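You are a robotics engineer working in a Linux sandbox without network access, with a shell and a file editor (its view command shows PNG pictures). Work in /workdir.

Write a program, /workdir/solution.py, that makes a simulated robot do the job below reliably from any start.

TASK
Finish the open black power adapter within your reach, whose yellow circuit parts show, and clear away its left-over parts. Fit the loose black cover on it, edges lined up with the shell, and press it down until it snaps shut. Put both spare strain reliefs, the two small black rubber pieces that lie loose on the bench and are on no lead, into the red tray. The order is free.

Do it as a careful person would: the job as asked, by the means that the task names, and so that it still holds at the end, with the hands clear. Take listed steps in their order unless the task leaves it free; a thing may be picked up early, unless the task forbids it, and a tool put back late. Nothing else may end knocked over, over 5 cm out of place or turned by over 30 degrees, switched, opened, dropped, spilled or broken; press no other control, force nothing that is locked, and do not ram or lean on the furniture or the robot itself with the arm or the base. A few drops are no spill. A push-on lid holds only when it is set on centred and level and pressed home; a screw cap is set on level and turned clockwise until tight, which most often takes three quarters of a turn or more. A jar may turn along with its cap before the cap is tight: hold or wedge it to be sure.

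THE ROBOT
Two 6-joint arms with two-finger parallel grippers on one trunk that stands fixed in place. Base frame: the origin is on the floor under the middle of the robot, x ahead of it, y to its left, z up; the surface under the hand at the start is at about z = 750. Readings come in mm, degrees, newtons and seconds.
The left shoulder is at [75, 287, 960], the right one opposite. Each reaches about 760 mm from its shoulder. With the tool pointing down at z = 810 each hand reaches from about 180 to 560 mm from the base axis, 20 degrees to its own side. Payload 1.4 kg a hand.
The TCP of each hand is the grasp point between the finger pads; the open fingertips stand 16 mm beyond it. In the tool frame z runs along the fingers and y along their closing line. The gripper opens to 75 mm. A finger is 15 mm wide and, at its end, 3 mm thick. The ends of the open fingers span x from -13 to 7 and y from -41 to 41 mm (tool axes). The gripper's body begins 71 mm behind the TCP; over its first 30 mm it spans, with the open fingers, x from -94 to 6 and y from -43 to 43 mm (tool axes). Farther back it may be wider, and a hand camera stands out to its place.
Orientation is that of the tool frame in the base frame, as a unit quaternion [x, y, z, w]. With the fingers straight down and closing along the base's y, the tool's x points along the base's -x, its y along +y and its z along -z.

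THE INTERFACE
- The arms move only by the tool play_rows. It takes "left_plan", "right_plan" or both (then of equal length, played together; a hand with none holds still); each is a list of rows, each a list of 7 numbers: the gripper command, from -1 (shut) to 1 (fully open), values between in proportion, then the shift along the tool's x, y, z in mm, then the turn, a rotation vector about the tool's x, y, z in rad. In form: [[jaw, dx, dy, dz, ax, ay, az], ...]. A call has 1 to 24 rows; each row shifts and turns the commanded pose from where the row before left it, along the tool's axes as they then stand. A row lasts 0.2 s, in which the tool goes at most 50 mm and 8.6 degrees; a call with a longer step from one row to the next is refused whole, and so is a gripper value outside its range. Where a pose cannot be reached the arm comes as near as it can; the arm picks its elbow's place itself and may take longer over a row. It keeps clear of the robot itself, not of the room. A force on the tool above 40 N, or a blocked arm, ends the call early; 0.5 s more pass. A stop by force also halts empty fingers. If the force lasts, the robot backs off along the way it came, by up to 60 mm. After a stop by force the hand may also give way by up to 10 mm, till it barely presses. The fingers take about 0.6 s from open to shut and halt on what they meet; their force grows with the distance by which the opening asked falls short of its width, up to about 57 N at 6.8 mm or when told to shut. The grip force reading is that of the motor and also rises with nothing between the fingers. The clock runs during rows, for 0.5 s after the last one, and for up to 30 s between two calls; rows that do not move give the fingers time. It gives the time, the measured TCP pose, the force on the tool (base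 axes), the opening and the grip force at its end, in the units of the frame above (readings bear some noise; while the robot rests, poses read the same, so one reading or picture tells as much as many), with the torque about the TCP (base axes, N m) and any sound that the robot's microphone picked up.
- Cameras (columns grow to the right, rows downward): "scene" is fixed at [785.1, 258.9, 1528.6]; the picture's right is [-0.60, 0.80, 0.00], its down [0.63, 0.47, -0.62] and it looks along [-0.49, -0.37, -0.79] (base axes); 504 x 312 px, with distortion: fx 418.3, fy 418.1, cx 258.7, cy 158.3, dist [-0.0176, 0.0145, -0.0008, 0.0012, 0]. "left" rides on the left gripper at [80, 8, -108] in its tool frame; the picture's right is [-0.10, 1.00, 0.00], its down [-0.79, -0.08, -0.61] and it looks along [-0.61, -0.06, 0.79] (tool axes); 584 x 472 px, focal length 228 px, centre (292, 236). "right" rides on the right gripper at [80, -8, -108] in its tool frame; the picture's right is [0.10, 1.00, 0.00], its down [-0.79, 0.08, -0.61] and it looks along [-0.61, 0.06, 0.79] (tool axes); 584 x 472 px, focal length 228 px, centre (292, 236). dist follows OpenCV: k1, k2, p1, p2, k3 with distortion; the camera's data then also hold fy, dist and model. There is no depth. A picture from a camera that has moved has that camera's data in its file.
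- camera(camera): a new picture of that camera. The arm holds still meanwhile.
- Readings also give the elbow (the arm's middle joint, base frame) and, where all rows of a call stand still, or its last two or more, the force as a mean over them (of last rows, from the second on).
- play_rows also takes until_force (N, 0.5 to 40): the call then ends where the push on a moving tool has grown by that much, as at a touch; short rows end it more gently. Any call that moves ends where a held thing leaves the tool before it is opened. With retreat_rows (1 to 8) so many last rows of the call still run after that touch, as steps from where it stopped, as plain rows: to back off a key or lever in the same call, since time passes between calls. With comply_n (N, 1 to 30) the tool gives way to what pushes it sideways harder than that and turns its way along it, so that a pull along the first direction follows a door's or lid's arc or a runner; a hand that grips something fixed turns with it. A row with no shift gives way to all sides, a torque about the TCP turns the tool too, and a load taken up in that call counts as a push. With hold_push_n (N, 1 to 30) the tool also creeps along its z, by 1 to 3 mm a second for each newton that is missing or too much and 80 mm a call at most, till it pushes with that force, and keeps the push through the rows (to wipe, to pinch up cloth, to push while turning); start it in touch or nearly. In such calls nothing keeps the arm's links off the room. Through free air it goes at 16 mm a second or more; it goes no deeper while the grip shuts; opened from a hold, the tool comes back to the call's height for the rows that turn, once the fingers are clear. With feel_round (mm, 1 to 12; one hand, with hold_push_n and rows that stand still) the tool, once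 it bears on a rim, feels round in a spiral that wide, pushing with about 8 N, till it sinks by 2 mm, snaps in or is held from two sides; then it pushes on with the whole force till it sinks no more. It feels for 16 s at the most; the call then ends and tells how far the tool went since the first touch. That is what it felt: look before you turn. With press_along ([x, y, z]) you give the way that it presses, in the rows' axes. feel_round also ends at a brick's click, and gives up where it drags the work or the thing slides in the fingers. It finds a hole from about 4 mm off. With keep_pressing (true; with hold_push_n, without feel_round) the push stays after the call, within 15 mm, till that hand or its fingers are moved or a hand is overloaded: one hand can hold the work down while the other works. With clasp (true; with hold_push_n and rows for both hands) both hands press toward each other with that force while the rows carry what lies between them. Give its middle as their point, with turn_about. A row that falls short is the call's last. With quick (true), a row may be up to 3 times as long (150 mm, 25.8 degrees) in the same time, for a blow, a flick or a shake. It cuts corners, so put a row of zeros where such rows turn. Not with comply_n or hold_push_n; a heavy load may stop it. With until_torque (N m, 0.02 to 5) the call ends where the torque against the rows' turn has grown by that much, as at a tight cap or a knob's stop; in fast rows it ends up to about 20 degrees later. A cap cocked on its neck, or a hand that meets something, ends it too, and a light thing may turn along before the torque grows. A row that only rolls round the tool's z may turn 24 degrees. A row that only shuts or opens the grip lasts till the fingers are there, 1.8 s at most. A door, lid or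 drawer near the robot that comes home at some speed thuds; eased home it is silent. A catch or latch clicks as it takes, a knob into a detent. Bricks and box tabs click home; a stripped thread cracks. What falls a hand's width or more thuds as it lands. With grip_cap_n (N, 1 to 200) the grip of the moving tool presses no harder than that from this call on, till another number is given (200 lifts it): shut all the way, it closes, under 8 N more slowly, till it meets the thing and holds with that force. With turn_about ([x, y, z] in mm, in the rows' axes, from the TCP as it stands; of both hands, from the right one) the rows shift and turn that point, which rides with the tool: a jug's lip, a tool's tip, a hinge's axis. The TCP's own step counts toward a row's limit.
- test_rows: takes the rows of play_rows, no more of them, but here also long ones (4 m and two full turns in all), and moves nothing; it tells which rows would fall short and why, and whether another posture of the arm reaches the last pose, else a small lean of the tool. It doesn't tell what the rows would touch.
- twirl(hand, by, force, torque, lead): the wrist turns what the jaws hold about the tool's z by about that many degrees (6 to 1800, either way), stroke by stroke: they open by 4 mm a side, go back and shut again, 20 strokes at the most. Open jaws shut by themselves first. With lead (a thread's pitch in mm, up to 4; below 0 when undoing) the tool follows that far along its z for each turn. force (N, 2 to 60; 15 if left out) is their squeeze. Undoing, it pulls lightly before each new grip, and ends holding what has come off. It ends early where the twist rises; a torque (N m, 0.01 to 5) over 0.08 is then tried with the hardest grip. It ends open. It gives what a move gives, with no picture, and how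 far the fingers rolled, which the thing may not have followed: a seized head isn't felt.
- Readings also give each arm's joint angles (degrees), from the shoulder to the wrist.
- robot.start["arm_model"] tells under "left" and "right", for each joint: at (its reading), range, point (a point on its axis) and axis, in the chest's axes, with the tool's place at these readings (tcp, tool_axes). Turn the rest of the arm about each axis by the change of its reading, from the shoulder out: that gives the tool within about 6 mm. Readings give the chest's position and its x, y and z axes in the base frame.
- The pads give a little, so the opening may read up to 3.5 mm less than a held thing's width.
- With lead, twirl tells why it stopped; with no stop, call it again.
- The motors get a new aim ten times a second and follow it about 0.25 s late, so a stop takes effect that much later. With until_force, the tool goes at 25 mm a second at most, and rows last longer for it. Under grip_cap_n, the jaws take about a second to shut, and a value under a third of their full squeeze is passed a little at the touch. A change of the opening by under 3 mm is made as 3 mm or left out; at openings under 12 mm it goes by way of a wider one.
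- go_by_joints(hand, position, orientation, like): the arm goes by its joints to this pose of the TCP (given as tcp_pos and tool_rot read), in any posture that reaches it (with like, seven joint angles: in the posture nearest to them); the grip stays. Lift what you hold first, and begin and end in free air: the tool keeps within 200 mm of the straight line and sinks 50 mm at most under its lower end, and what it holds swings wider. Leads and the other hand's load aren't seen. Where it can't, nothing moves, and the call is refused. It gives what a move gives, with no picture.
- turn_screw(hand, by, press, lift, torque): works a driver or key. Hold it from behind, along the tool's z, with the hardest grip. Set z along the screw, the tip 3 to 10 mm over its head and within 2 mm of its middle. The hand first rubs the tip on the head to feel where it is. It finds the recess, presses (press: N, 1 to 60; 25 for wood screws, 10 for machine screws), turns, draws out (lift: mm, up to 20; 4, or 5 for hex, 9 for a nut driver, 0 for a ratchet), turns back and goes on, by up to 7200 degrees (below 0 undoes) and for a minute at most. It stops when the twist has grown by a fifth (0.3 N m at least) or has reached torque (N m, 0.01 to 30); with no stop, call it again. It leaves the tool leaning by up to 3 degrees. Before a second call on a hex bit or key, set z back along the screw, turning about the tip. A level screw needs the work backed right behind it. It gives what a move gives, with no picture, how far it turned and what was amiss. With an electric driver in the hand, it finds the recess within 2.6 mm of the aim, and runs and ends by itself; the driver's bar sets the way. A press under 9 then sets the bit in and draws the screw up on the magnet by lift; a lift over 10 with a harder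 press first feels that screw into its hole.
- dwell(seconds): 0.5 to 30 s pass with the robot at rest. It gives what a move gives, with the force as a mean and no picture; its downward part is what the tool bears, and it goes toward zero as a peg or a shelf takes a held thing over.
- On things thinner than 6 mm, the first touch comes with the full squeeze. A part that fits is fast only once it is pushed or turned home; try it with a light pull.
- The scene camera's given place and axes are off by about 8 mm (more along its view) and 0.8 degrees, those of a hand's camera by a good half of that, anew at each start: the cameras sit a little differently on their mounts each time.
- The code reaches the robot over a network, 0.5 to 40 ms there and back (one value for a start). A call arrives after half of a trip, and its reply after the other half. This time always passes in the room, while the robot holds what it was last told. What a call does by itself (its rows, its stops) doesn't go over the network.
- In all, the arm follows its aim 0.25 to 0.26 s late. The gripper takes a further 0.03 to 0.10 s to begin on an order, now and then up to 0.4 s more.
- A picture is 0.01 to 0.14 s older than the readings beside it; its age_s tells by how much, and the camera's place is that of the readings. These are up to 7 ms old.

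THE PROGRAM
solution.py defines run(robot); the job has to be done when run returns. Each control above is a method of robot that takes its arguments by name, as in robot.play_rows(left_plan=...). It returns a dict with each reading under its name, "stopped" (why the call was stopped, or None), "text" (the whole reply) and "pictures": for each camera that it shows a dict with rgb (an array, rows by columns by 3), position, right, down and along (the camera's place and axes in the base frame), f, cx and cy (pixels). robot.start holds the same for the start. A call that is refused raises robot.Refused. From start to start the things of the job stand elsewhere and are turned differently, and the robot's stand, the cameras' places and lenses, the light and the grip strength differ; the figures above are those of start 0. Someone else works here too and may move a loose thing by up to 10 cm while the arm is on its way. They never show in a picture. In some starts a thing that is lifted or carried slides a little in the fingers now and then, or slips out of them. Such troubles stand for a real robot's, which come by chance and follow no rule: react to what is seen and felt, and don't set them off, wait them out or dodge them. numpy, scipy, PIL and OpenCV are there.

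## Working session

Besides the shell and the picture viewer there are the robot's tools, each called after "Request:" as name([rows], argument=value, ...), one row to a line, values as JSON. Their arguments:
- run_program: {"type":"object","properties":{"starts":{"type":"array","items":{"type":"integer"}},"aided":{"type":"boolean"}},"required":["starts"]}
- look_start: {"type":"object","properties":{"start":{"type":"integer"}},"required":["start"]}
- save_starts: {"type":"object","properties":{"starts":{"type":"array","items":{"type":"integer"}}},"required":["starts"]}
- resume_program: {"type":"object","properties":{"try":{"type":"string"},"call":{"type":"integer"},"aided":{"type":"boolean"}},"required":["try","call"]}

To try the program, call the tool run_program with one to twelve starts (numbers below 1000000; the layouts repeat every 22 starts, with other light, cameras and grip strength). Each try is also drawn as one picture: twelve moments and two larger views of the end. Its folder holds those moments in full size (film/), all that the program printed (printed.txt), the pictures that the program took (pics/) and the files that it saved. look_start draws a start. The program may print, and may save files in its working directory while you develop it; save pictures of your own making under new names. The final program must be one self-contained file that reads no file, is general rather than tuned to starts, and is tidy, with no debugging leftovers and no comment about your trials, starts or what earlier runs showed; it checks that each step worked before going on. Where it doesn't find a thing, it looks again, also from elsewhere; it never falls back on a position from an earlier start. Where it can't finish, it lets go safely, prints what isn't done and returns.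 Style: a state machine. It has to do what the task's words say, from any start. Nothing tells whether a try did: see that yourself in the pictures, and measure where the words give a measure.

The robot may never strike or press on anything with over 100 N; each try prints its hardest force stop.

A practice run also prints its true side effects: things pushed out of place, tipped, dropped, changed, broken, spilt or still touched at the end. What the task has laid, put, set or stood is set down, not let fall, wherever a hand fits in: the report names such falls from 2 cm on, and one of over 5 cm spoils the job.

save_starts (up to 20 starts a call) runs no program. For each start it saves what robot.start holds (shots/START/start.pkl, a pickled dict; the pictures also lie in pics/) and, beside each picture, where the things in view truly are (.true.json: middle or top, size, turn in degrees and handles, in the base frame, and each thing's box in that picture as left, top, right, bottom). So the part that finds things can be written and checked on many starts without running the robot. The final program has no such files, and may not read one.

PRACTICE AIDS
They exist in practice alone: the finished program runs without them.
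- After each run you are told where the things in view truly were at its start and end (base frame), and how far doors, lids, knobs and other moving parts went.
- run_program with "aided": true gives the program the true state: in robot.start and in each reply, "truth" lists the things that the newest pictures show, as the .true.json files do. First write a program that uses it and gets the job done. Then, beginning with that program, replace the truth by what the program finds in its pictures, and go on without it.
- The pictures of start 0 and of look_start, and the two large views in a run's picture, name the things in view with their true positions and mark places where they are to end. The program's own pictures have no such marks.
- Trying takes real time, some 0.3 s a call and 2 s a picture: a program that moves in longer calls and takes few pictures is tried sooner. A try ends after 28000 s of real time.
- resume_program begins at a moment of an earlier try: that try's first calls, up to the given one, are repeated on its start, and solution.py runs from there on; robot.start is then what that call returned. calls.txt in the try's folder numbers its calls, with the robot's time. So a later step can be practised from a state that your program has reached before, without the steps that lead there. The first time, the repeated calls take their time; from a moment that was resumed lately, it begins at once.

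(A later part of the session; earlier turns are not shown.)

```bash
cd /workdir; cat src/f_job.py
```

```text
# ------------------------------------------------------- the state machine

class Job:
    """Each state is a method that does one step, checks it and returns the state that follows."""

    MOST_VISITS = 10
    SEAT_X = 1.3
    PRESS_SPOTS = (1, 8, -6)                          # along the cover, press by press
    WIRE_HEIGHTS = (21.5, 20.3, 22.7, 19.5, 23.5)     # of the fingertip that brushes the wire in, attempt by attempt
    ADAPTER_SPOTS = [(-110, 0), (-40, 120), (-40, -70), (-20, 40), (-20, 210), (-20, -160), (-110, 140), (50, 60)]
    SEARCH_SPOTS = [(-60, -130), (-60, 0), (-60, -260), (-60, 110), (-150, -60), (40, -60), (40, -200), (-150, 70),
                    (40, 70), (-150, -190), (30, -330), (130, -230), (130, 60), (-20, -190), (-20, -70), (-20, 40)]

    def __init__(self, robot):
        self.robot = robot
        self.left, self.right = Arm(robot, "left"), Arm(robot, "right")
        pictures = robot.start["pictures"]
        self.bench = find_bench(View(pictures["scene"]), [arm.view_of(pictures[arm.side]) for arm in self.arms])
        for arm in self.arms:
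            arm.use_bench(self.bench)
        self.views = {arm: [arm.place(arm.view_of(pictures[arm.side]))] for arm in self.arms}
        self.shell = self.cover = self.cover_place = self.held = self.tray = self.relief = None
        self.wire_attempts, self.presses = 0, 0
        self.wire_in = self.snapped = self.shut = False
        self.sighted, self.failed_grips, self.in_tray = [], [], []

    @property
    def arms(self):
        return self.left, self.right

    def run(self):
        for state in (self.get_ready, self.find_adapter, self.withdraw, self.check_tray, self.withdraw):
            visits = Counter()
            try:
                while state is not None and visits[state] < self.MOST_VISITS:
                    visits[state] += 1
                    state = state()
            except self.robot.Refused as refusal:
                print(f"The robot refused a call in {state.__name__}: {refusal}")
        if not self.shut:
            print("Not done: the adapter's cover is not snapped shut.")
        if len(self.in_tray) < 2:
            print(f"Not done: {len(self.in_tray)} of the 2 spare strain reliefs lie in the tray.")

    def get_ready(self):
        for arm in self.arms:
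            arm.park()
            arm.anchor()

    def withdraw(self):
        """Set down whatever a hand still holds, and take both hands away."""
        for arm in self.arms:
            if arm.holding:
                arm.feel_down(raised(arm.pose, -120))
                arm.set_opening(arm.opening + 12)
            arm.park()

    def look_at(self, arm, spot, distance):
        """A view of a spot, or None where the arm cannot get one. The first views also calibrate the camera."""
        if not arm.travel(arm.vantage([*spot[:2], BOARD_Z], distance)):
            return None
        view = arm.look()
        if not arm.calibrated and arm.opening > FULL_OPENING - 1:
            self.views[arm].append(view)
            if len(self.views[arm]) > 3:
                arm.calibrate(self.views[arm])
        return view

    def scene(self):
        return scene_view(self.robot.camera(camera="scene")["pictures"]["scene"], self.bench)

    # Keeping track of the shell and the cover

    def see_shell(self, view):
        """Bring the shell's pose up to date; tells whether the view shows it."""
        fits = [(None, 0.0) if self.shell is None else fit_shell(view, self.shell, [2, 4, 1], [1.5, 4, 1])]
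        if fits[0][1] < 0.55:
            fits.append(find_shell(view, self.bench))
        shell, support = max(fits, key=lambda fit: fit[1])
        if view.placed and support > 0.45:
            self.shell = shell
        return view.placed and support > 0.45

    def see_cover(self, view):
        """Bring the pose of the cover on the bench up to date; tells whether the view shows it."""
        fits = [(None, 0.0)]
        if self.cover is not None:
            fits.append(fit_shape(view, COVER, self.cover, [5, 5, 1, 0.5, 0.5, 3], [3, 5, 0, 0, 0, 2]))
        if fits[-1][1] < 0.65:
            fits += find_cases(view, self.bench, COVER, self.shell)
        cover, support = max(fits, key=lambda fit: fit[1])
        if view.placed and support > 0.55:
            yaw = yaw_of(self.shell) + wrapped(yaw_of(cover) - yaw_of(self.shell), 180)
            self.cover = flat(*cover[:2, 3], ground_under(cover), yaw)
        return view.placed and support > 0.55

    def see_cover_on_shell(self, view):
        """Fit the cover where it lies on the shell; tells whether it is there."""
        fits = [fit_shape(view, COVER, raised(self.shell, height), [3, 3, 3, 3, 3, 2], coarse)
                for height, coarse in ((20, [2, 3, 1.5, 1, 2, 1]), (24, [3, 4, 3, 5, 3, 2]))]
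        cover, support = max(fits, key=lambda fit: fit[1])
        self.cover = cover if view.placed and support > 0.45 else None
        return self.cover is not None

    def see_covered_shell(self, view, yaw):
        """Find the shell under its cover, turned about as it last was; tells whether the view shows it."""
        for case, support in find_cases(view, self.bench, CLOSED_ADAPTER)[:1]:
            if support > max([0.5] + [fit[1] for fit in find_cases(view, self.bench, COVER)]):
                self.shell = flat(*case[:2, 3], ground_under(case), yaw + wrapped(yaw_of(case) - yaw, 180))
                return self.see_cover_on_shell(view)
        return False

    def see_held_cover(self, view):
        """Look how the cover sits in the hand; tells whether it shows there."""
        spread = [2, 1, 2, 0.5, 3, 0.5]
        cover, support = fit_shape(view, COVER, self.left.pose @ self.held, spread)
        if support < 0.6:
            slid, more = fit_shape(view, COVER, cover, spread, [4, 0.5, 4, 0, 6, 0])
            cover, support = (slid, more) if more > 0.65 else (cover, support)
        if support > 0.45:
            self.held = inv(self.left.pose) @ cover
        return support > 0.45

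    def see_shell_below(self, view):
        """Bring the shell's pose up to date from the end that the held cover leaves in sight; tells if it shows."""
        hidden = view.silhouette(apply(self.left.pose @ self.held, COVER), 2)
        shell, support = fit_shell(view, self.shell, [1, 4, 2], [0, 4, 0], hidden)
        if abs(yaw_of(shell) - yaw_of(self.shell)) < 1.2:      # too little of it shows to trust a slight turn
            shell, support = fit_shell(view, self.shell, [0.3, 4, 0], [0, 4, 0], hidden)
        seen = view.placed and support > 0.5 and rim_offset(view, shell) is not None
        if seen:
            self.shell = shell
        return seen

    def cover_lies(self, highest, steepest):
        """Whether the cover lies lined up on the shell, no higher and no more aslant than that."""
        miss = between(np.eye(4), inv(self.shell) @ self.cover)
        return np.all(abs(miss) < [2.8, 4.5, highest, steepest, steepest, 2.5])

    # The adapter

    def find_adapter(self):
        """Find the adapter, open or covered, and the loose cover."""
        arm, last = self.left, self.shell
        arm.set_opening(FULL_OPENING)
        self.cover, found = None, False
        for spot in ([] if last is None else [last[:2, 3]]) + self.ADAPTER_SPOTS:
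            view = self.look_at(arm, spot, 130)
            if view is None:
                continue
            found = self.see_shell(view) or found
            if found:
                self.see_cover(view)
            elif last is not None and self.see_covered_shell(view, yaw_of(last)):
                return self.check_cover
            if found and arm.calibrated and self.cover is not None:
                return self.grip_cover if self.wire_in else self.tuck_wire
        return self.find_adapter

    def tuck_wire(self):
        """The output wire bulges over the shell's side, where the cover would pinch it: brush it in with a finger."""
        arm, height = self.left, self.WIRE_HEIGHTS[self.wire_attempts % len(self.WIRE_HEIGHTS)]
        lean = arm.lean_for([self.shell @ flat(-43, 6, 20, 0)], range(6, 40, 3))
        if lean is None:
            return self.find_adapter

        def beside_wire(z):
            return tip_at(self.shell @ flat(-45 + lean / 4, -31, z, 0), lean, FULL_OPENING / 2)

        arm.set_opening(FULL_OPENING, grip_cap_n=200)
        if not (arm.travel(beside_wire(75)) and self.see_shell(arm.look())
                and arm.move(beside_wire(42)) and self.see_shell(arm.look())):
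            return self.find_adapter
        self.wire_attempts += 1
        arm.move(beside_wire(height + 7), 8)
        for z in (height + 3, height, height):
            arm.creep(beside_wire(z), [1.5, 1, 0.5 if z == height else 1.5], 1.2)
            if not self.see_shell(arm.look()):
                return self.find_adapter
        arm.set_opening(48)
        arm.set_opening(FULL_OPENING)
        arm.move(beside_wire(42), 10)
        view = arm.look()
        if not self.see_shell(view):
            return self.find_adapter
        self.wire_in = wire_contrast(view, self.shell) < 0.5
        return self.grip_cover if self.wire_in else self.tuck_wire

    def grip_cover(self):
        """Take the cover by its long sides, from the bench or from where it lies askew on the shell."""
        arm, on_shell = self.left, self.cover[2, 3] > BOARD_Z + 10
        lean = arm.lean_for([raised(self.shell, 30)], range(10, 41, 3))
        if lean is not None and arm.bend(tip_at(raised(self.cover, 60), lean)) < arm.LEAST_BEND + 7:
            lean = arm.lean_for([raised(self.cover, 5)], range(lean, 41, 3))
        if lean is None:
            return self.find_adapter

        def over_cover(z):
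            return tip_at(flat(*self.cover[:3, 3], yaw_of(self.cover)) @ flat(-7, 0, 4.5 + z, 0), lean)

        see = self.see_cover_on_shell if on_shell else self.see_cover
        arm.set_opening(FULL_OPENING)
        for go, z in ((arm.travel, 55), (arm.move, 25), (arm.move, 25)):
            if not (go(over_cover(z)) and see(arm.look())):
                return self.find_adapter
            if abs(between(arm.pose, over_cover(25))).max() < 5:
                break
        arm.move(over_cover(7), 8)
        arm.creep(over_cover(0), [2, 1, 1.2], 1.2)
        arm.set_opening(0, grip_cap_n=40)
        if abs(arm.opening - CASE_WIDTH) > 4:
            arm.set_opening(FULL_OPENING)
            return self.find_adapter
        if on_shell:
            pitch = between(flat(0, 0, 0, 0), inv(flat(0, 0, 0, yaw_of(self.cover))) @ self.cover)[4]
            self.held = inv(over_cover(0)) @ flat(*self.cover[:3, 3], yaw_of(self.cover)) @ frame(turn([0, pitch, 0]), 0)
        else:
            self.cover_place = self.cover
            cover, support = fit_shape(arm.look(), COVER, self.cover, [5, 5, 5, 0.5, 1, 3], [2, 3, 1, 0, 0, 1])
            self.held = inv(arm.pose) @ cover
            if support > 0.6:      # the bench's edges give heights a little wrongly, alike for cover and shell
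                self.shell[2, 3] = ground_under(self.shell) + cover[2, 3] - self.cover[2, 3]
        return self.line_up_cover if self.wire_in else self.lay_cover_aside

    def carry_cover(self, place):
        """Bring the cover over a place, clear of the circuit parts; tells whether it is still in the hand."""
        arm = self.left
        arm.rise(BOARD_Z + 45 - (arm.pose @ self.held)[2, 3], 10)
        if arm.holding:
            arm.move(raised(place, 45) @ inv(self.held), 15)
        return arm.holding

    def line_up_cover(self):
        """Hold the cover level and lined up, a little above the circuit parts."""
        arm = self.left
        self.carry_cover(self.shell)
        for _ in range(10):
            if not arm.holding:
                return self.find_adapter
            view = arm.look()
            if not (self.see_held_cover(view) and self.see_shell_below(view)):
                return self.lay_cover_aside
            goal = self.shell @ flat(self.SEAT_X, 0, 38, 0)
            if np.all(abs(between(goal, arm.pose @ self.held)) < [1, 0.5, 3, 1, 1, 0.6]):
                return self.seat_cover
            arm.creep(goal @ inv(self.held), [0.7, 0.3, 2], 0.6)
        return self.lay_cover_aside

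    def seat_cover(self):
        """Lower the cover to just over the shell's lip, and let it settle there."""
        arm = self.left
        for _ in range(6):
            arm.creep(self.shell @ flat(self.SEAT_X, 0, 26, 0) @ inv(self.held), [0.3, 0.4, 1])
            if not arm.holding:
                return self.find_adapter
            if not self.see_shell_below(arm.look()):
                break
            miss = abs(between(self.shell @ flat(self.SEAT_X, 0, 26, 0), arm.pose @ self.held))
            if np.all(miss < [0.45, 0.55, 1.5, 1.2, 1.2, 0.7]):
                arm.set_opening(70)
                arm.rise(35, 10)
                self.presses = 0
                return self.check_cover
            if miss.max() > 3:
                break
        return self.line_up_cover

    def lay_cover_aside(self):
        """Put the cover back where it lay."""
        arm = self.left
        if self.carry_cover(self.cover_place):
            arm.move(raised(self.cover_place, 10) @ inv(self.held), 10)
            arm.feel_down(raised(self.cover_place, -4) @ inv(self.held))
        arm.set_opening(FULL_OPENING)
        return self.find_adapter

    def press_cover(self):
        """Press on the cover's middle with the shut fingers until it snaps."""
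        arm = self.left
        middle = flat(*self.cover[:3, 3], yaw_of(self.cover)) @ flat(self.PRESS_SPOTS[self.presses], 0, COVER_HEIGHT, 0)
        lean = arm.lean_for([middle], range(9, 41, 3))
        if lean is None:
            return self.find_adapter
        self.presses += 1
        arm.set_opening(0, grip_cap_n=20)
        arm.move(tip_at(raised(middle, 18), lean))
        arm.creep(tip_at(raised(middle, 8), lean), [1.5, 1.5, 2.5], 2)
        arm.sounds.clear()
        if arm.feel_down(tip_at(raised(middle, -12), lean)):
            touch = arm.joints
            for force in (10, 20, 25, 29):
                if not arm.push(force, touch) or "snap" in arm.sounds:
                    break
            arm.push(0, touch)
        arm.rise(35)
        arm.set_opening(FULL_OPENING)
        self.snapped = arm.sounds[-1:] == ["snap"]
        self.wire_in = "pop" not in arm.sounds       # a pinched wire springs the cover open again
        return self.check_cover

    def check_cover(self):
        """Look how the cover lies on the shell: shut, fit to be pressed, or so that it has to come off again."""
        if not self.see_cover_on_shell(self.left.look()):
            return self.find_adapter
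        if self.snapped:
            self.shut = self.cover_lies(21, 2.5)
            return None if self.shut else self.find_adapter
        fit = self.cover_lies(21, 2.5) if self.presses else self.cover_lies(24.5, 5.5)
        return self.press_cover if fit and self.wire_in and self.presses < len(self.PRESS_SPOTS) else self.grip_cover

    # The strain reliefs

    def see_tray(self, view):
        """Bring the tray's pose up to date; tells whether the view shows it."""
        tray, support = find_tray(view, self.bench)
        if support > 0.8:
            self.tray = tray
        return support > 0.8

    def look_at_tray(self):
        """A view that shows the tray from close by, or None."""
        for spot in (None, None, (150, -130), (150, 20), (150, -260)):
            if spot is None and self.tray is None:
                continue
            view = self.look_at(self.right, self.tray[:2, 3] if spot is None else spot, 140)
            if view is not None and self.see_tray(view):
                return view
            self.see_tray(self.scene())
        return None

    def check_tray(self):
        """Count the reliefs in the tray."""
        self.right.set_opening(FULL_OPENING)
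        if self.tray is None:
            self.see_tray(self.scene())
        view = self.look_at_tray()
        if view is None:
            return self.check_tray
        self.in_tray = reliefs_in(view, self.tray)
        return None if len(self.in_tray) >= 2 else self.find_relief

    def find_relief(self):
        """Search the bench for a loose relief, first where one has been sighted."""
        arm = self.right
        arm.set_opening(FULL_OPENING)
        spots = list(self.SEARCH_SPOTS)
        while spots or self.sighted:
            if self.sighted and arm.calibrated:
                self.relief = self.sighted.pop(0)
                view = self.look_at(arm, self.relief[:2, 3], 110)
                if view is not None and self.see_relief(view, 30):
                    return self.grip_relief
                continue
            view = self.look_at(arm, spots.pop(0), 140) if spots else None
            if view is not None and view.placed:
                self.sighted += [relief for relief in Ground(view).reliefs()
                                 if all(norm(relief[:2, 3] - other[:2, 3]) > 25 for other in self.sighted)]
            elif not spots:
                break
        return self.check_tray

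    def see_relief(self, view, reach):
        """Find the relief again within that reach of where it was; tells whether it is there."""
        self.ground = Ground(view)
        near = [relief for relief in self.ground.reliefs() if norm(relief[:2, 3] - self.relief[:2, 3]) < reach]
        if near and view.placed:
            self.relief = min(near, key=lambda relief: norm(relief[:2, 3] - self.relief[:2, 3]))
        return bool(near) and view.placed

    def grip_relief(self):
        """Pinch the relief with the fingertips down on the bench."""
        arm = self.right
        tried = [yaw for spot, yaw in self.failed_grips if norm(spot - self.relief[:2, 3]) < 25]
        grip = plan_grip(arm, self.ground, self.relief, tried)
        if grip is None:
            return self.find_relief
        pose, opening, yaw = grip
        offset = pose[:3, 3] - self.relief[:3, 3]

        def over_relief(z):
            return frame(pose[:3, :3], self.relief[:3, 3] + offset + [0, 0, z])

        self.failed_grips.append((self.relief[:2, 3], yaw))
        arm.set_opening(opening)
        for go, z, reach in ((arm.travel, 60, 14), (arm.move, 22, 5)):
            if not go(over_relief(z)):
                return self.find_relief
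            relief, contrast, support = fit_relief(arm.look(), self.relief[:3, 3], reach)
            if contrast < 22 or support < 0.35:
                return self.find_relief
            self.relief = flat(*relief[:2, 3], self.relief[2, 3], yaw_of(relief))
        arm.creep(over_relief(12), [1, 1, 2.5], 1.5)
        arm.feel_down(over_relief(-4))
        arm.set_opening(0, grip_cap_n=20)
        if arm.holding:
            arm.rise(25, 8)
        if arm.holding:
            return self.place_relief
        arm.set_opening(opening)
        self.sighted.insert(0, self.relief)
        return self.find_relief

    def place_relief(self):
        """Set the relief down on the tray's floor."""
        arm = self.right
        view = self.look_at_tray()
        pose = None if view is None else plan_release(arm, self.tray, reliefs_in(view, self.tray))
        if not arm.holding:
            return self.check_tray
        if pose is None or not arm.travel(raised(pose, 75)) or not self.see_tray(arm.look()):
            return self.place_relief
        pose = plan_release(arm, self.tray, reliefs_in(view, self.tray))
        arm.move(raised(pose, 70))
        arm.move(raised(pose, 20), 12)
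        arm.feel_down(raised(pose, -15))
        arm.set_opening(arm.opening + 12)
        arm.rise(70)
        return self.check_tray


def run(robot):
    Job(robot).run()
```

```bash
cd /workdir; cat src/a_base.py src/c_arm.py
```

```text
"""Close the open power adapter and put both spare strain reliefs into the red tray.

All geometry is reckoned in the bench frame: x runs across the bench, away from
the robot, from the middle of the groove; y runs along the bench, from straight
ahead of the robot; z is the height over the floor. Lengths are in mm and angles in degrees.

The arms' readings are some way off the truth, so every picture is first placed
by the bench's long edges, and the fingertips in it tell where the hand is.
"""
from collections import Counter

import cv2
import numpy as np
from numpy.linalg import inv, norm
from scipy.spatial.transform import Rotation


# ---------------------------------------------------------------- geometry

def frame(rotation, position):
    pose = np.eye(4)
    pose[:3, :3] = rotation
    pose[:3, 3] = position
    return pose


def turn(rotvec):
    return Rotation.from_rotvec(rotvec, degrees=True).as_matrix()


def flat(x, y, z, yaw):
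    """A level pose."""
    return frame(turn([0, 0, yaw]), [x, y, z])


def apply(pose, points):
    return np.asarray(points, float) @ pose[:3, :3].T + pose[:3, 3]


def nudged(pose, step):
    """The pose shifted by step[:3] and turned about its origin by step[3:]."""
    return frame(turn(step[3:]) @ pose[:3, :3], pose[:3, 3] + step[:3])


def raised(pose, height):
    return frame(pose[:3, :3], pose[:3, 3] + [0, 0, height])


def backed(pose, distance):
    """A tool pose drawn back along the fingers."""
    return frame(pose[:3, :3], pose[:3, 3] - distance * pose[:3, 2])


def between(a, b):
    """The step that nudges pose a into pose b."""
    rotation = Rotation.from_matrix(b[:3, :3] @ a[:3, :3].T)
    return np.r_[b[:3, 3] - a[:3, 3], rotation.as_rotvec(degrees=True)]


def yaw_of(pose):
    return np.degrees(np.arctan2(pose[1, 0], pose[0, 0]))


def tilt_of(pose):
    return np.degrees(np.arccos(min(abs(pose[2, 2]), 1.0)))


def wrapped(angle, period=360):
    return (angle + period / 2) % period - period / 2


def pointing(yaw, lean=0.0, roll=0.0):
    """Tool axes: fingers down, the camera looking toward yaw, the tips leant that way."""
    return turn([0, 0, yaw]) @ turn([roll, 0, 0]) @ turn([0, -lean, 0]) @ np.diag([-1.0, 1, -1])


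def rounded_box(length, width, radius, rings):
    """Points of a box with round corners; rings are (height, inset) pairs."""
    points = []
    for height, inset in rings:
        for quarter, (sx, sy) in enumerate(((1, 1), (-1, 1), (-1, -1), (1, -1))):
            angle = np.linspace(0, np.pi / 2, 7) + quarter * np.pi / 2
            points.append(np.c_[sx * (length / 2 - radius) + (radius - inset) * np.cos(angle),
                                sy * (width / 2 - radius) + (radius - inset) * np.sin(angle),
                                np.full(7, height)])
    return np.vstack(points)


def box(xs, ys, zs):
    return np.array([(x, y, z) for x in xs for y in ys for z in zs], float)


# ------------------------------------------------------------ known shapes

BENCH_Z, BOARD_Z, GROOVE_Z = 750.0, 756.0, 749.0
BENCH_EDGE, TRIM_EDGE, BOARDS_NEAR, GROOVE_HALF, BOARDS_FAR = -200.0, -170.5, -66.0, 13.2, 74.2
# The long edges of the wood: x, z and the side on which the wood lies.
BENCH_LINES = np.array([(TRIM_EDGE, BENCH_Z - 0.6, 1), (BOARDS_NEAR, BOARD_Z - 0.6, 1),
                        (-GROOVE_HALF, BOARD_Z, -1), (GROOVE_HALF, BOARD_Z, 1),
                        (BOARDS_FAR, BOARD_Z, -1)])

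BOARD_COLOUR = np.array([190.0, 143, 82])

CASE_LENGTH, CASE_WIDTH = 104.0, 58.0
COVER_HEIGHT, SHELL_HEIGHT, PARTS_HEIGHT = 19.0, 17.0, 33.0
SHUT_HEIGHT = 18.3      # of the cover's edge over the shell's foot
COVER = rounded_box(CASE_LENGTH, CASE_WIDTH, 6.0, [(0, 0), (15.3, 0), (17.2, 0.5), (18.6, 1.9), (19.1, 3.8)])
SHELL = rounded_box(CASE_LENGTH, CASE_WIDTH, 6.2, [(0, 2.4), (0.3, 1.2), (1.2, 0.3), (2.4, 0), (SHELL_HEIGHT, 0)])
CLOSED_ADAPTER = np.vstack([SHELL, COVER + [0, 0, SHUT_HEIGHT + 1]])
OPEN_ADAPTER = rounded_box(CASE_LENGTH, CASE_WIDTH, 6, [(0, 0), (PARTS_HEIGHT, 0)])

TRANSFORMER, LEAD_EXIT, NEAR_RIM = (-8.0, 2.0), -17.0, -51.05      # in the shell, whose x points away from the lead

TRAY_RIM_Z, TRAY_FLOOR_Z = 800.0, 752.5
TRAY = rounded_box(208, 158, 14, [(0, 16), (47, 8), (47, 0), (50, 0)])
TRAY_FLOOR = np.array([88.0, 63])      # half its length and width

# A strain relief about its middle, lying on its side; x points to its thin end.
RELIEF = np.array([(x, radius * np.cos(angle), radius * np.sin(angle) - 0.1 * x)
                   for x, radius in ((-10.3, 5.0), (-5.5, 5.0), (10.3, 2.3))
                   for angle in np.radians(range(0, 360, 20))])
RELIEF_HEIGHT = 4.0

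FULL_OPENING, TIP_Z = 75.0, 16.0


def tip_at(place, lean, aside=0.0):
    """The tool pose whose fingers lean along a place's x, their lowest corners level with it and to either side."""
    return place @ frame(pointing(0, lean), [0, aside, 0]) @ flat(-6, 0, -TIP_Z, 0)


def fingertip(opening, side):
    """The last 14 mm of a finger, in the tool frame."""
    return np.vstack([box((6, -4.6 - 0.8 * back), side * (opening / 2 + np.array([0, 2.6 + 0.18 * back])),
                          [TIP_Z - back]) for back in (0, 14)])


def hand_parts(opening):
    """Convex parts that together enclose the hand, in the tool frame."""
    parts = [box((8, -94), (-opening / 2 - 30, opening / 2 + 30), (-66, -140)),
             box((8, -94), (-50, 50), (-68, -140))]
    for side in (1, -1):
        root = box((6, -75), side * (opening / 2 + np.array([0, 28])), [-66])
        parts.append(np.vstack([fingertip(opening, side), root]))
    return parts


def hand_points(opening):
    """Points on the fingers, on their way shut, on the hand's body and on its camera, in the tool frame."""
    points = [box((8, -45, -94), (-45, 0, 45), [-68]), box((60, 80, 105), (-25, 0, 25), [-92])]
    for back in (0, 3, 6, 12, 20, 30, 45, 62):
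        halves = np.linspace(2, opening / 2 + 2.6 + 0.25 * back, 5)
        points.append(box(np.linspace(6, -4.6 - 0.8 * back, 5), np.r_[halves, -halves], [TIP_Z - back]))
    return np.vstack(points)


def surface_height(x):
    x = np.asarray(x, float)
    height = np.where((x > BOARDS_NEAR) & (x < BOARDS_FAR), BOARD_Z, BENCH_Z)
    return np.where(abs(x) < GROOVE_HALF, GROOVE_Z, height)



def ground_under(case):
    """The height at which a case lies on the bench."""
    return surface_height(case[0, 3] + np.linspace(-30, 30, 7)).max()

# ---------------------------------------------------------------- the arms

TRAVEL_Z = 860.0      # the hand clears everything on the bench at this height


class Arm:
    """One arm with its hand and camera. Poses given to it are true poses in the bench frame."""

    JOINTS = [0, 1, 3, 4, 5, 6]
    FRICTION = np.array([0.2, 1.15, 0.6, 0.55, 0.25, 0.4])   # how far the aim leads each joint before it slips
    LEVER = np.array([9.0, 9.0, 5.0, 4.0, 3.0, 1.2])         # mm at the hand per degree
    STIFFNESS = np.radians([80.0, 80, 80, 10, 10, 10])       # N m per degree
    PARKED = np.array([-5.0, 15, 90, 75, 90, -5])
    LEAST_BEND, GOOD_BEND = 38.0, 65.0                       # of the elbow: the straighter the arm, the more it jerks

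    def __init__(self, robot, side):
        self.robot, self.side = robot, side
        start = robot.start
        model = start["arm_model"][side]
        self.zero, self.limits, self.pivots, self.axes = (
            np.array(model[key], float)[self.JOINTS] for key in ("at", "range", "point", "axis"))
        self.axes /= norm(self.axes, axis=1)[:, None]
        self.zero_tool = frame(Rotation.from_matrix(np.transpose(model["tool_axes"])).as_matrix(), model["tcp"])
        self.chest = frame(Rotation.from_matrix(np.transpose(start["chest axes"])).as_matrix(),
                           start["chest position"])
        self.from_base = np.eye(4)
        self.error = np.zeros(6)          # from the pose that is read to the true one
        self.placed = False               # whether a picture has told that error yet
        self.jaw = 1.0
        self.sounds = []                  # what was heard while this arm moved
        self.note(start)
        self.aim = self.joints.copy()     # the joint angles that the motors are told
        self.nominal_mount = inv(self.read_pose) @ View(start["pictures"][side]).pose
        self.mount, self.calibrated = self.nominal_mount, False

    # Kinematics

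    def forward(self, joints):
        """The pose that is read at these joint angles, and its slopes by them."""
        link = self.from_base @ self.chest
        pivots, axes = np.zeros((6, 3)), np.zeros((6, 3))
        for k, rotation in enumerate(turn(self.axes * (joints - self.zero)[:, None])):
            pivots[k], axes[k] = apply(link, self.pivots[k]), link[:3, :3] @ self.axes[k]
            link = link @ frame(rotation, self.pivots[k] - rotation @ self.pivots[k])
        pose = link @ self.zero_tool
        return pose, np.vstack([np.radians(np.cross(axes, pose[:3, 3] - pivots)).T, axes.T])

    def inverse(self, pose, joints):
        """Joint angles near the given ones at which that pose is read, and what is left over."""
        weight = np.array([1, 1, 1, 3, 3, 3.0])
        for _ in range(25):
            reached, slopes = self.forward(joints)
            miss, slopes = between(reached, pose) * weight, slopes * weight[:, None]
            if norm(miss) < 0.02:
                break
            step = np.linalg.solve(slopes.T @ slopes + 0.005 * np.eye(6), slopes.T @ miss)
            joints = np.clip(joints + step * min(1, 25 / max(abs(step).max(), 1e-9)), *self.limits.T)
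            joints[2] = max(joints[2], 16.0)
        return joints, norm(miss)

    def to_read(self, pose):
        return nudged(pose, -self.error)

    def joints_for(self, pose):
        """Joint angles for a true pose, or None where it is out of reach."""
        joints, miss = self.inverse(self.to_read(pose), np.array([30.0, 50, 60, 50, 90, 0]))
        margin = np.minimum(joints - self.limits[:, 0], self.limits[:, 1] - joints).min()
        return joints if miss < 0.3 and joints[2] > self.LEAST_BEND - 8 and margin > 3 else None

    def bend(self, pose):
        joints = self.joints_for(pose)
        return 0.0 if joints is None else joints[2]

    def heading(self, spot):
        """The yaw at which the arm points at a spot."""
        way = np.asarray(spot)[:2] - apply(self.from_base @ self.chest, self.pivots[0])[:2]
        return np.degrees(np.arctan2(way[1], way[0]))

    def easiest(self, leans, poses_at):
        """The first lean at whose poses the elbow is well bent, else the best one; None if all are out of reach."""
        bends = {}
        for lean in leans:
            bends[lean] = min(map(self.bend, poses_at(lean)))
            if bends[lean] > self.GOOD_BEND:
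                break
        lean = max(bends, key=bends.get)
        return lean if bends[lean] > self.LEAST_BEND else None

    def lean_for(self, places, leans):
        """The easiest lean with which the fingertips reach all the places, or None."""
        return self.easiest(leans, lambda lean: [tip_at(place, lean) for place in places])

    def vantage(self, spot, distance):
        """A pose at which the fingers point at the spot from that far, or None."""
        def pose_at(lean):
            return backed(frame(pointing(self.heading(spot), lean), spot), distance)

        lean = self.easiest(range(0, 41, 4), lambda lean: [pose_at(lean)])
        return None if lean is None else pose_at(lean)

    # Readings

    def note(self, reply):
        self.reply = reply
        joints = np.array(reply[self.side + "_joint angles"], float)[self.JOINTS]
        pose, slopes = self.forward(joints)
        # The angles are read in tenths of a degree; the tool's position is read more finely.
        rest = apply(self.from_base, reply[self.side + "_tcp_pos"]) - pose[:3, 3]
        self.joints = joints + np.linalg.pinv(slopes[:3]) @ rest
        self.read_pose = self.forward(self.joints)[0]
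        self.opening = reply[self.side + "_width"]
        self.force = self.from_base[:3, :3] @ reply[self.side + "_ft_force"]

    def use_bench(self, bench):
        self.from_base = inv(bench)
        self.note(self.reply)

    @property
    def pose(self):
        return nudged(self.read_pose, self.error)

    @property
    def strain(self):
        """How far the aim leads each joint, as a share of what its friction bears."""
        return (self.aim - self.joints) / self.FRICTION

    @property
    def holding(self):
        """Whether something keeps the fingers from shutting."""
        return self.jaw == -1 and self.opening > 2.5

    # Motion

    def play(self, path, still=0, **options):
        """Send the aim through these joint angles; tells whether the arm went the whole way."""
        rows, last = [], self.forward(self.aim)[0]
        for joints in path:
            pose = self.forward(joints)[0]
            way = between(last, pose)
            count = int(max(norm(way[:3]) / 48, norm(way[3:]) / 8.4)) + 1
            for step in [nudged(last, way * (k + 1) / count) for k in range(count)]:
                rows.append([self.jaw, *map(float, apply(inv(last), step[:3, 3])),
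                             *map(float, Rotation.from_matrix(last[:3, :3].T @ step[:3, :3]).as_rotvec())])
                last = step
        rows += [[self.jaw] + [0.0] * 6] * still
        for first in range(0, len(rows), 24):
            reply = self.robot.play_rows(**{self.side + "_plan": rows[first:first + 24]}, **options)
            self.note(reply)
            self.sounds += [sound for sound in ("snap", "pop") if sound in str(reply.get("heard"))]
            if reply["stopped"] or "out of reach" in reply["text"]:
                self.aim = self.joints.copy()
                return False
        if len(path):
            self.aim = path[-1]
        return True

    def path_to(self, goal, pace, straight=True):
        """Joint angles, a row apart, from the present aim to the goal."""
        start, end = self.forward(self.aim)[0], self.forward(goal)[0]
        way = between(start, end)
        swing = 0 if straight else np.max(abs(goal - self.aim) * self.LEVER)
        count = int(max(norm(way[:3]), swing, norm(way[3:]) * 5) / pace) + 1
        path = []
        for share in np.arange(1, count) / count:
            joints = self.aim + share * (goal - self.aim)
            path.append(self.inverse(nudged(start, share * way), joints)[0] if straight else joints)
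        return path + [goal]

    def drive(self, goal, pace, straight=True):
        """Go to these joint angles, aiming each past its goal by what friction will hold it back."""
        return self.play(self.path_to(goal + 0.7 * np.sign(goal - self.joints) * self.FRICTION, pace, straight))

    def move(self, pose, pace=20.0):
        """Go to the pose along a straight line."""
        return self.drive(self.inverse(self.to_read(pose), self.joints)[0], pace)

    def travel(self, pose, pace=35.0):
        """Go to the pose by the joints, at a safe height."""
        goal = None if pose is None else self.joints_for(pose)
        if goal is None or not self.rise_clear():
            return False
        above = self.inverse(self.to_read(raised(pose, max(TRAVEL_Z - pose[2, 3], 0))), goal)[0]
        return self.drive(above, pace, straight=False) and (pose[2, 3] >= TRAVEL_Z or self.move(pose))

    def rise(self, height, pace=15.0):
        return self.move(raised(self.pose, height), pace)

    def rise_clear(self):
        return self.pose[2, 3] > TRAVEL_Z - 10 or self.rise(TRAVEL_Z - self.pose[2, 3])

    def park(self):
        """Lift the hand and swing it out of the other arm's way."""
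        self.rise_clear()
        return self.drive(self.PARKED, 45.0, straight=False)

    def anchor(self):
        """Give the motors their present aim anew, outright: rows only ever shift it."""
        pose = inv(self.from_base) @ self.forward(self.aim)[0]
        self.note(self.robot.go_by_joints(hand=self.side, position=pose[:3, 3].tolist(),
                                          orientation=Rotation.from_matrix(pose[:3, :3]).as_quat().tolist(),
                                          like=np.insert(self.aim, 2, 0).tolist()))

    def relax(self):
        """Aim at where the arm stands, so that friction alone holds it."""
        return self.play([self.joints])

    def edge_toward(self, pose, slack, spare_shoulder):
        """Wind up a little the aim of each joint that has to move. The shoulder slips in the longest jerks."""
        slopes, miss = self.forward(self.joints)[1] / slack[:, None], between(self.pose, pose) / slack
        for shoulder in (1e4, 0.1) if spare_shoulder else (0.1,):
            wanted = np.linalg.solve(slopes.T @ slopes + np.diag([0.1, shoulder, 0.1, 0.1, 0.1, 0.1]), slopes.T @ miss)
            if abs(miss - slopes @ wanted).max() < 0.7:
                break
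        way, wanted = np.sign(wanted), abs(wanted) / self.FRICTION
        wound = way * (np.maximum(way * self.strain, 0.4) + np.minimum(0.7 * wanted, 0.3))
        return self.play([self.joints + self.FRICTION * np.where(wanted > 0.15, wound, 0.5 * self.strain)])

    def creep(self, pose, slack, angle=0.8):
        """Come to rest at the pose, within the slack along x, y and z; back off upward from anything in the way."""
        slack, strained = np.r_[slack, angle, angle, 0.75 * angle], 0
        for _ in range(40):
            if np.all(abs(between(self.pose, pose)) < slack):
                self.play([], still=1)
                if np.all(abs(between(self.pose, pose)) < 1.2 * slack):
                    return True
            elif not self.edge_toward(pose, slack, True):
                break
            strained = strained + 1 if abs(self.strain[1:4]).max() > 2.5 else 0
            if strained > 2:
                self.rise(6)
                break
        return False

    def feel_down(self, pose):
        """Sink toward the pose until the hand bears on something, and rest there; tells whether it does."""
        for _ in range(60):
            height = self.pose[2, 3] - pose[2, 3]
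            if height < 0 or not self.edge_toward(raised(pose, height - 6), np.ones(6), False):
                break
            if self.force[2] > 5:
                return self.relax()
        self.relax()
        return False

    def push(self, force, joints):
        """From these joint angles, aim each joint as far ahead as it takes to push down with that force."""
        pose, slopes = self.forward(joints)
        way = np.r_[0.4 * pose[:2, 2], -1]       # a little along the fingers, where the arm is stiffer
        torques = force * way @ slopes[:3] / np.radians(1) / 1000
        return self.play(self.path_to(joints + torques / self.STIFFNESS, 8.0, straight=False), still=2)

    def set_opening(self, opening, **options):
        self.jaw = float(np.clip(2 * opening / FULL_OPENING - 1, -1, 1))
        return self.play([], still=3, **options)

    # Sight

    def view_of(self, picture):
        view = View(picture)
        view.pose = self.mount
        pinched = [box((-22, 18), (-14, 14), (0, 24))] if self.holding and self.opening < 30 else []
        for part in hand_parts(self.opening) + pinched:
            view.hidden |= view.silhouette(part, 3 if self.calibrated else 12)
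        view.pose = self.from_base @ View(picture).pose
        return view

    def place(self, view):
        """Place a view by the bench's edges, and learn from it how far the readings are off."""
        near, wide = np.array([3, 0, 3, 1, 1, 1.0]), np.array([12, 0, 9, 3, 3, 3.0])
        fits = [fit_bench(view, self.pose, self.mount, near)] if self.placed else []
        for spread in (near * 1.5, wide):
            if not fits or max(share for _, share in fits) < 0.55:
                fits.append(fit_bench(view, align_bench(view, self.pose, self.mount, spread), self.mount, spread))
        doubt = 0.04 * self.placed       # the error's angles change little from pose to pose
        tool, share = max(fits, key=lambda fit: fit[1] - doubt * norm(between(self.pose, fit[0])[3:]))
        view.placed = share > 0.35
        if view.placed:
            self.error, self.placed = between(self.read_pose, tool), True
        view.pose = self.pose @ self.mount
        view.balance()
        return view

    def calibrate(self, views):
        """Find how the camera sits on the hand, from views taken with the fingers fully open."""
        mount, support = fit_mount(views, self.nominal_mount, FULL_OPENING)
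        if support > 0.6:
            self.mount, self.calibrated = mount, True

    def look(self):
        return self.place(self.view_of(self.robot.camera(camera=self.side)["pictures"][self.side]))
```

```bash
cd /workdir; cat src/b_vision.py
```

```text
# ---------------------------------------------------------------- pictures

def sample(image, pixels):
    pixels = np.asarray(pixels, np.float32)
    grid = pixels.reshape(-1, pixels.shape[-2], 2)
    values = cv2.remap(image, grid[..., 0], grid[..., 1], cv2.INTER_LINEAR, borderMode=cv2.BORDER_REPLICATE)
    return values.reshape(pixels.shape[:-1] + image.shape[2:])


def disk(size):
    return cv2.getStructuringElement(cv2.MORPH_ELLIPSE, (size, size))


def grown(mask, margin):
    return cv2.dilate(mask.astype(np.uint8), disk(2 * margin + 1)) > 0


def opened(mask, size):
    return cv2.morphologyEx(mask.astype(np.uint8), cv2.MORPH_OPEN, disk(size)) > 0


def closed(mask, size):
    return cv2.morphologyEx(mask.astype(np.uint8), cv2.MORPH_CLOSE, disk(size)) > 0


def ramp(value, low, high):
    return np.clip((value - low) / (high - low), 0, 1)


def woodiness(rgb):
    r, g, b = np.moveaxis(rgb, -1, 0) + 1
    hue = (g - b) / np.maximum(r - b, 1)
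    return ramp((r - b) / (r + b), 0.06, 0.14) * ramp(hue, 0.2, 0.3) * ramp(hue, 0.95, 0.85) * ramp(r, 50, 70)


def redness(rgb):
    r, g, b = np.moveaxis(rgb, -1, 0)
    return ramp((r - np.maximum(1.3 * g, b)) / (r + 20), 0.15, 0.35)


class View:
    """A picture, the pose of its camera, and the pixels that the hand hides."""

    def __init__(self, picture):
        self.rgb = picture["rgb"].astype(np.float32)
        r, g, b = np.moveaxis(self.rgb, -1, 0)
        self.warmth = r - b
        # Low on black things alone, also where they shine.
        self.lightness = 0.65 * (r + np.maximum(r - b, 0) + np.maximum(2 * g - r - b, 0))
        self.focal = picture["f"]
        self.centre = np.array([picture["cx"], picture["cy"]]) - 0.5
        axes = np.array([picture["right"], picture["down"], picture["along"]], float).T
        self.pose = frame(Rotation.from_matrix(axes).as_matrix(), picture["position"])
        self.hidden = np.zeros(r.shape, np.uint8)
        self.near_tray = grown(opened(redness(self.rgb) > 0.5, 7), 7)
        self.gain = np.ones(3, np.float32)
        self.placed = False

    @property
    def middle(self):
        """The y along the bench about which the camera sees it."""
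        eye, axis = self.pose[:3, 3], self.pose[:3, 2]
        return np.clip(eye[1] + axis[1] * (eye[2] - BOARD_Z) / max(-axis[2], 0.5), -150, 150)

    def balance(self):
        """Find the gains that give the boards their usual colour."""
        spots = box((-55, -40, -25, 25, 45, 65), self.middle + np.arange(-300, 300, 10), [BOARD_Z])
        pixels = self.project(spots)
        colours = sample(self.rgb, pixels)[self.shows(pixels)]
        colours = colours[woodiness(colours) > 0.5]
        if len(colours) > 20:
            self.gain = np.float32(BOARD_COLOUR / np.median(colours, axis=0))

    def project(self, points, pose=None):
        pose = self.pose if pose is None else pose
        local = (points - pose[:3, 3]) @ pose[:3, :3]
        return self.focal * local[..., :2] / np.maximum(local[..., 2:], 1.0) + self.centre

    def rays(self, pixels):
        return np.c_[(pixels - self.centre) / self.focal, np.ones(len(pixels))] @ self.pose[:3, :3].T

    def silhouette(self, points, margin=0):
        """Mask of a convex thing, grown by margin pixels."""
        mask = np.zeros_like(self.hidden)
        pixels = np.clip(self.project(points), -5000, 5000)
        cv2.fillConvexPoly(mask, cv2.convexHull(np.round(pixels).astype(np.int32)), 1)
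        return cv2.dilate(mask, disk(2 * margin + 1)) if margin else mask

    def shows(self, pixels, also_hidden=0):
        rows, columns = self.hidden.shape
        u, v = np.moveaxis(np.round(np.clip(pixels, -9, 9999)).astype(int), -1, 0)
        inside = (u > 2) & (u < columns - 3) & (v > 2) & (v < rows - 3)
        hidden = self.hidden | also_hidden
        return inside & (hidden[np.clip(v, 0, rows - 1), np.clip(u, 0, columns - 1)] == 0)

    def downward_pixels(self):
        """A thin grid of the free pixels that look down, and their rays."""
        rows, columns = self.hidden.shape
        pixels = np.mgrid[6:columns:7, 6:rows:6].reshape(2, -1).T
        rays = self.rays(pixels)
        keep = self.shows(pixels, self.near_tray) & (rays[:, 2] < -0.3 * norm(rays, axis=1))
        return pixels[keep], rays[keep]


class TopView:
    """A picture redrawn on a level plane, one pixel a mm; rows run along x."""

    def __init__(self, view, height, xs=(-220, 220), ys=(-400, 330)):
        self.origin, self.height, self.eye = np.array([xs[0], ys[0]]), height, view.pose[:3, 3]
        self.x, self.y = np.mgrid[xs[0]:xs[1], ys[0]:ys[1]]
        points = np.dstack([self.x, self.y, np.full(self.x.shape, height)])
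        self.pixels = view.project(points)
        self.distance = norm(points - self.eye, axis=2)
        self.valid = view.shows(self.pixels) & (self.eye[2] - height > 0.3 * self.distance)
        self.rgb = sample(view.rgb, self.pixels) * view.gain

    def at_height(self, points, height):
        """Where the lines of sight through these points come to that height."""
        return self.eye + (points - self.eye) * (height - self.eye[2]) / (points[..., 2:] - self.eye[2])

    def behind(self, image, points):
        """The values of an image of this plane where these points show in it."""
        return sample(np.float32(image), (self.at_height(points, self.height)[..., :2] - self.origin)[..., ::-1])

    def blobs(self, mask):
        """The points (x, y) of each connected part of the mask, the largest first."""
        count, labels = cv2.connectedComponents((mask & self.valid).astype(np.uint8))
        cells = np.argwhere(labels)
        owner = labels[cells[:, 0], cells[:, 1]]
        return sorted((cells[owner == k] + self.origin for k in range(1, count)), key=len, reverse=True)


# ----------------------------------------------------------- model fitting

GLOW = 0.2      # pixels by which a bright ground eats into a dark thing


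def search(score, spread, rounds=10, count=250):
    """The step, of about that spread, with the highest score (cross-entropy method)."""
    random = np.random.default_rng(0)
    spread = np.asarray(spread, float)
    mean, shape = np.zeros(len(spread)), np.eye(len(spread))
    for _ in range(rounds):
        trials = random.multivariate_normal(mean, shape, count)
        best = trials[np.argsort(-score(trials * spread))[:count // 10]]
        shape = 0.7 * (best - mean).T @ (best - mean) / len(best) + 0.15 * shape
        mean = best.mean(axis=0)
    return mean * spread


def robust_fit(residuals, step, spread, scale):
    """Gauss-Newton on residuals in pixels, with a prior of that spread about zero."""
    free = np.flatnonzero(spread)
    prior = (1.5 / np.asarray(spread, float)[free]) ** 2
    step = np.array(step, float)
    for _ in range(4):
        error = residuals(step)
        slope = np.stack([residuals(step + 1e-3 * np.eye(len(step))[k]) - error for k in free], axis=1) / 1e-3
        weighted = slope.T / (1 + (error / scale) ** 2) ** 2
        step[free] -= np.linalg.solve(weighted @ slope + np.diag(prior), weighted @ error + prior * step[free])
    return step


def steepest_rise(image, pixels, normals, reach):
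    """Where the image rises most along each normal, and by how much."""
    if not len(pixels):
        return pixels, np.zeros(0)
    offsets = np.arange(-reach - 1.5, reach + 1.6, 0.5)
    lines = pixels[:, None] + offsets[:, None] * normals[:, None]
    across = (normals[:, ::-1] * [-1, 1])[:, None]
    profile = sum(sample(image, lines + k * across) for k in (-1, 0, 1)) / 3
    rise, offsets = profile[:, 4:] - profile[:, :-4], offsets[3:-3]
    peak = np.argmax(rise[:, 1:-1] * (1 - 0.3 * (offsets / reach) ** 2), axis=1)
    before, top, after = (rise[np.arange(len(peak)), peak + k] for k in range(3))
    shift = offsets[peak] + 0.5 * np.clip(0.5 * (before - after) / np.minimum(before - 2 * top + after, -1e-6), -1, 1)
    return pixels + shift[:, None] * normals, top


def outline(view, shape, pose, spacing=1.5):
    """Points of a convex shape that lie on its outline in the view, and the outward normals."""
    pixels = view.project(apply(pose, shape))
    first = cv2.convexHull(pixels.astype(np.float32), returnPoints=False)[:, 0]
    second = np.roll(first, -1)
    sides = pixels[second] - pixels[first]
    ends = np.r_[0, np.cumsum(norm(sides, axis=1))]
    places = np.linspace(0, ends[-1], int(np.clip(ends[-1] / spacing, 3, 400)), endpoint=False)
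    side = np.searchsorted(ends, places, "right") - 1
    length = np.diff(ends)[side, None]
    share = (places - ends[side])[:, None] / length
    normals = sides[side, ::-1] * [1, -1] / length
    normals *= np.sign(np.sum(normals * (pixels[first[side]] - pixels.mean(axis=0))))
    return shape[first[side]] * (1 - share) + shape[second[side]] * share, normals


def align_outline(view, image, points, normals, pose, spread):
    """Coarse: the pose near the given one at which the image is brighter just outside the outline."""
    soft = cv2.GaussianBlur(image, (0, 0), 1.2)
    arms = points @ pose[:3, :3].T

    def contrast(steps):
        pixels = view.project(arms @ turn(steps[:, 3:]).transpose(0, 2, 1) + pose[:3, 3] + steps[:, None, :3])
        rise = sample(soft, pixels + 2 * normals) - sample(soft, pixels - 2 * normals)
        return np.clip(rise, -30, 70).mean(axis=1)

    return nudged(pose, search(contrast, spread))


def line_normals(view, points, along, toward):
    """The pixels of points on lines that run along one direction, and their normals toward another."""
    pixels = view.project(points)
    normals = (view.project(points + along) - pixels)[:, ::-1] * [-1, 1]
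    normals /= norm(normals, axis=1)[:, None] + 1e-9
    return pixels, normals * np.sign(np.sum(normals * (view.project(points + toward) - pixels), axis=1))[:, None]


def fit_shape(view, shape, pose, spread, coarse=None, hidden=0, image=None):
    """Fit a dark convex thing by its outline; gives its pose and the share of its visible outline that lies on an edge."""
    image = view.lightness if image is None else image

    def visible_outline(at):
        points, normals = outline(view, shape, at)
        seen = view.shows(view.project(apply(at, points)), hidden)
        return points[seen], normals[seen]

    if len(visible_outline(pose)[0]) < 12:
        return pose, 0.0
    if coarse is not None:
        pose = align_outline(view, image, *visible_outline(pose), pose, coarse)
    step = np.zeros(6)
    for reach in (4, 2.5, 2):
        points, normals = visible_outline(nudged(pose, step))
        edges, rise = steepest_rise(image, view.project(apply(nudged(pose, step), points)), normals, reach)
        clear = rise > 18
        if clear.sum() < 12:
            return pose, 0.0

        def residuals(trial):
            pixels = view.project(apply(nudged(pose, trial), points[clear]))
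            return np.sum((pixels - edges[clear]) * normals[clear], axis=1) - GLOW

        step = robust_fit(residuals, step, spread, reach / 2.5)
    return nudged(pose, step), np.sum(abs(residuals(step)) < 1) / len(points)


# --------------------------------------------------------------- the bench

def wood_layout(x):
    """Weights for where the bench shows wood and where it does not."""
    return 1.0 * ((x > TRIM_EDGE) & (x < BOARDS_FAR)) - 2.5 * (abs(x) < GROOVE_HALF)


def bench_match(view, yaw):
    """How well the wood in a view fits a bench turned by yaw, and that bench's distance."""
    pixels, rays = view.downward_pixels()
    spots = view.pose[:2, 3] + rays[:, :2] * (BOARD_Z - view.pose[2, 3]) / rays[:, 2:]
    votes = (woodiness(view.rgb[pixels[:, 1], pixels[:, 0]]) - 0.4) * (norm(spots, axis=1) < 800)
    bins = np.arange(-800, 801, 4)
    profile = np.histogram(spots @ turn([0, 0, yaw])[:2, 0], bins, weights=votes)[0]
    match = np.correlate(profile, wood_layout(np.arange(-200, 201, 4)), "same")
    return match.max(), bins[match.argmax()] + 2


def find_bench(scene, hand_views):
    """The bench frame in the base frame, roughly, from pictures placed in the base frame."""
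    yaw = max(np.arange(-70, 70, 1.0), key=lambda angle: bench_match(scene, angle)[0])
    distance = np.median([bench_match(view, yaw)[1] for view in [scene] + hand_views])
    return flat(distance / np.cos(np.radians(yaw)), 0, 0, yaw)


def align_bench(view, tool, mount, spread):
    """Coarse: the tool pose near the given one at which the wood lies where it should."""
    view.pose = tool @ mount
    pixels, rays = view.downward_pixels()
    votes = woodiness(view.rgb[pixels[:, 1], pixels[:, 0]]) - 0.4
    lever = view.pose[:3, 3] - tool[:3, 3]

    def agreement(steps):
        turns = turn(steps[:, 3:])
        eyes = tool[:3, 3] + steps[:, :3] + turns @ lever
        x = eyes[:, :1] + (BOARD_Z - 2 - eyes[:, 2:]) * (turns[:, 0] @ rays.T) / (turns[:, 2] @ rays.T)
        return wood_layout(x) @ votes - np.sum((steps / np.maximum(spread, 1e-9)) ** 2, axis=1)

    return nudged(tool, search(agreement, spread, rounds=12))


def bench_edges(view, reach):
    """Edge points for the bench's lines: line numbers, model points, pixels, normals; and how many were tried."""
    along = view.middle + 120 * np.sinh(np.linspace(-2, 2, 160))
    lines = np.repeat(np.arange(len(BENCH_LINES)), len(along))
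    x, z, side = BENCH_LINES[lines].T
    points = np.c_[x, np.tile(along, len(BENCH_LINES)), z]
    pixels, normals = line_normals(view, points, [0, 1, 0], side[:, None] * [1, 0, 0])
    seen = view.shows(pixels, view.near_tray) & (apply(inv(view.pose), points)[:, 2] > 20)
    # The boards' near edge is marked by their white face, which shows from the front alone.
    seen &= (x != BOARDS_NEAR) | (view.pose[0, 3] < BOARDS_NEAR - 30)
    edges, rise = steepest_rise(view.warmth, pixels[seen], normals[seen], reach)
    clear = rise > 12
    return lines[seen][clear], points[seen][clear], edges[clear], normals[seen][clear], seen.sum()


def fit_bench(view, tool, mount, spread):
    """Fit the tool pose to the bench's edges; gives it and the share of them that agree."""
    step = np.zeros(6)
    for reach in (7, 4, 2, 2):
        view.pose = nudged(tool, step) @ mount
        lines, points, edges, normals, tried = bench_edges(view, reach)
        if len(lines) < 30:
            return tool, 0.0

        def residuals(trial):
            return np.sum((view.project(points, nudged(tool, trial) @ mount) - edges) * normals, axis=1)

        step = robust_fit(residuals, step, spread, reach / 2.5)
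    agreeing = np.bincount(lines[abs(residuals(step)) < 0.8], minlength=len(BENCH_LINES))
    return nudged(tool, step), agreeing.sum() / tried if np.sum(agreeing >= 8) >= 3 else 0.0


def scene_view(picture, bench):
    """A picture of the fixed camera, placed by the bench's edges."""
    view = View(picture)
    lens = np.array([[picture["f"], 0, view.centre[0]], [0, picture["fy"], view.centre[1]], [0, 0, 1]])
    view = View({**picture, "rgb": cv2.undistort(picture["rgb"], lens, np.asarray(picture["dist"], float))})
    spread, fixed = np.array([14, 0, 4, 0.5, 0.5, 0.8]), np.eye(4)
    view.pose = fit_bench(view, align_bench(view, inv(bench) @ view.pose, fixed, spread), fixed, spread)[0]
    view.balance()
    return view


def fit_mount(views, mount, opening):
    """The camera's true pose on the hand, from the fingertips in pictures at that opening."""
    view = views[0]
    # The fingers stay dark in all the pictures while what lies behind them changes.
    image = np.max([other.lightness for other in views], axis=0)
    kept, view.pose = view.pose, mount
    tips = [outline(view, fingertip(opening, side), np.eye(4), 1.0) for side in (1, -1)]
    points, normals = (np.vstack(part) for part in zip(*tips))
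    points, normals = points[points[:, 2] > 4], normals[points[:, 2] > 4]
    spread = np.array([5, 5, 7, 0, 0, 0])
    step = between(np.eye(4), align_outline(view, image, points, normals, np.eye(4), spread))
    for reach in (3, 2):
        edges, rise = steepest_rise(image, view.project(points + step[:3]), normals, reach)

        def residuals(trial):
            return np.sum((view.project(points + trial[:3]) - edges) * normals, axis=1) * (rise > 25)

        step = robust_fit(residuals, step, spread, reach / 2.5)
    good = (abs(residuals(step)) < 1) & (rise > 25)
    view.pose = kept
    support = min(good[points[:, 1] > 0].mean(), good[points[:, 1] < 0].mean())
    return frame(mount[:3, :3], mount[:3, 3] - step[:3]), support
```

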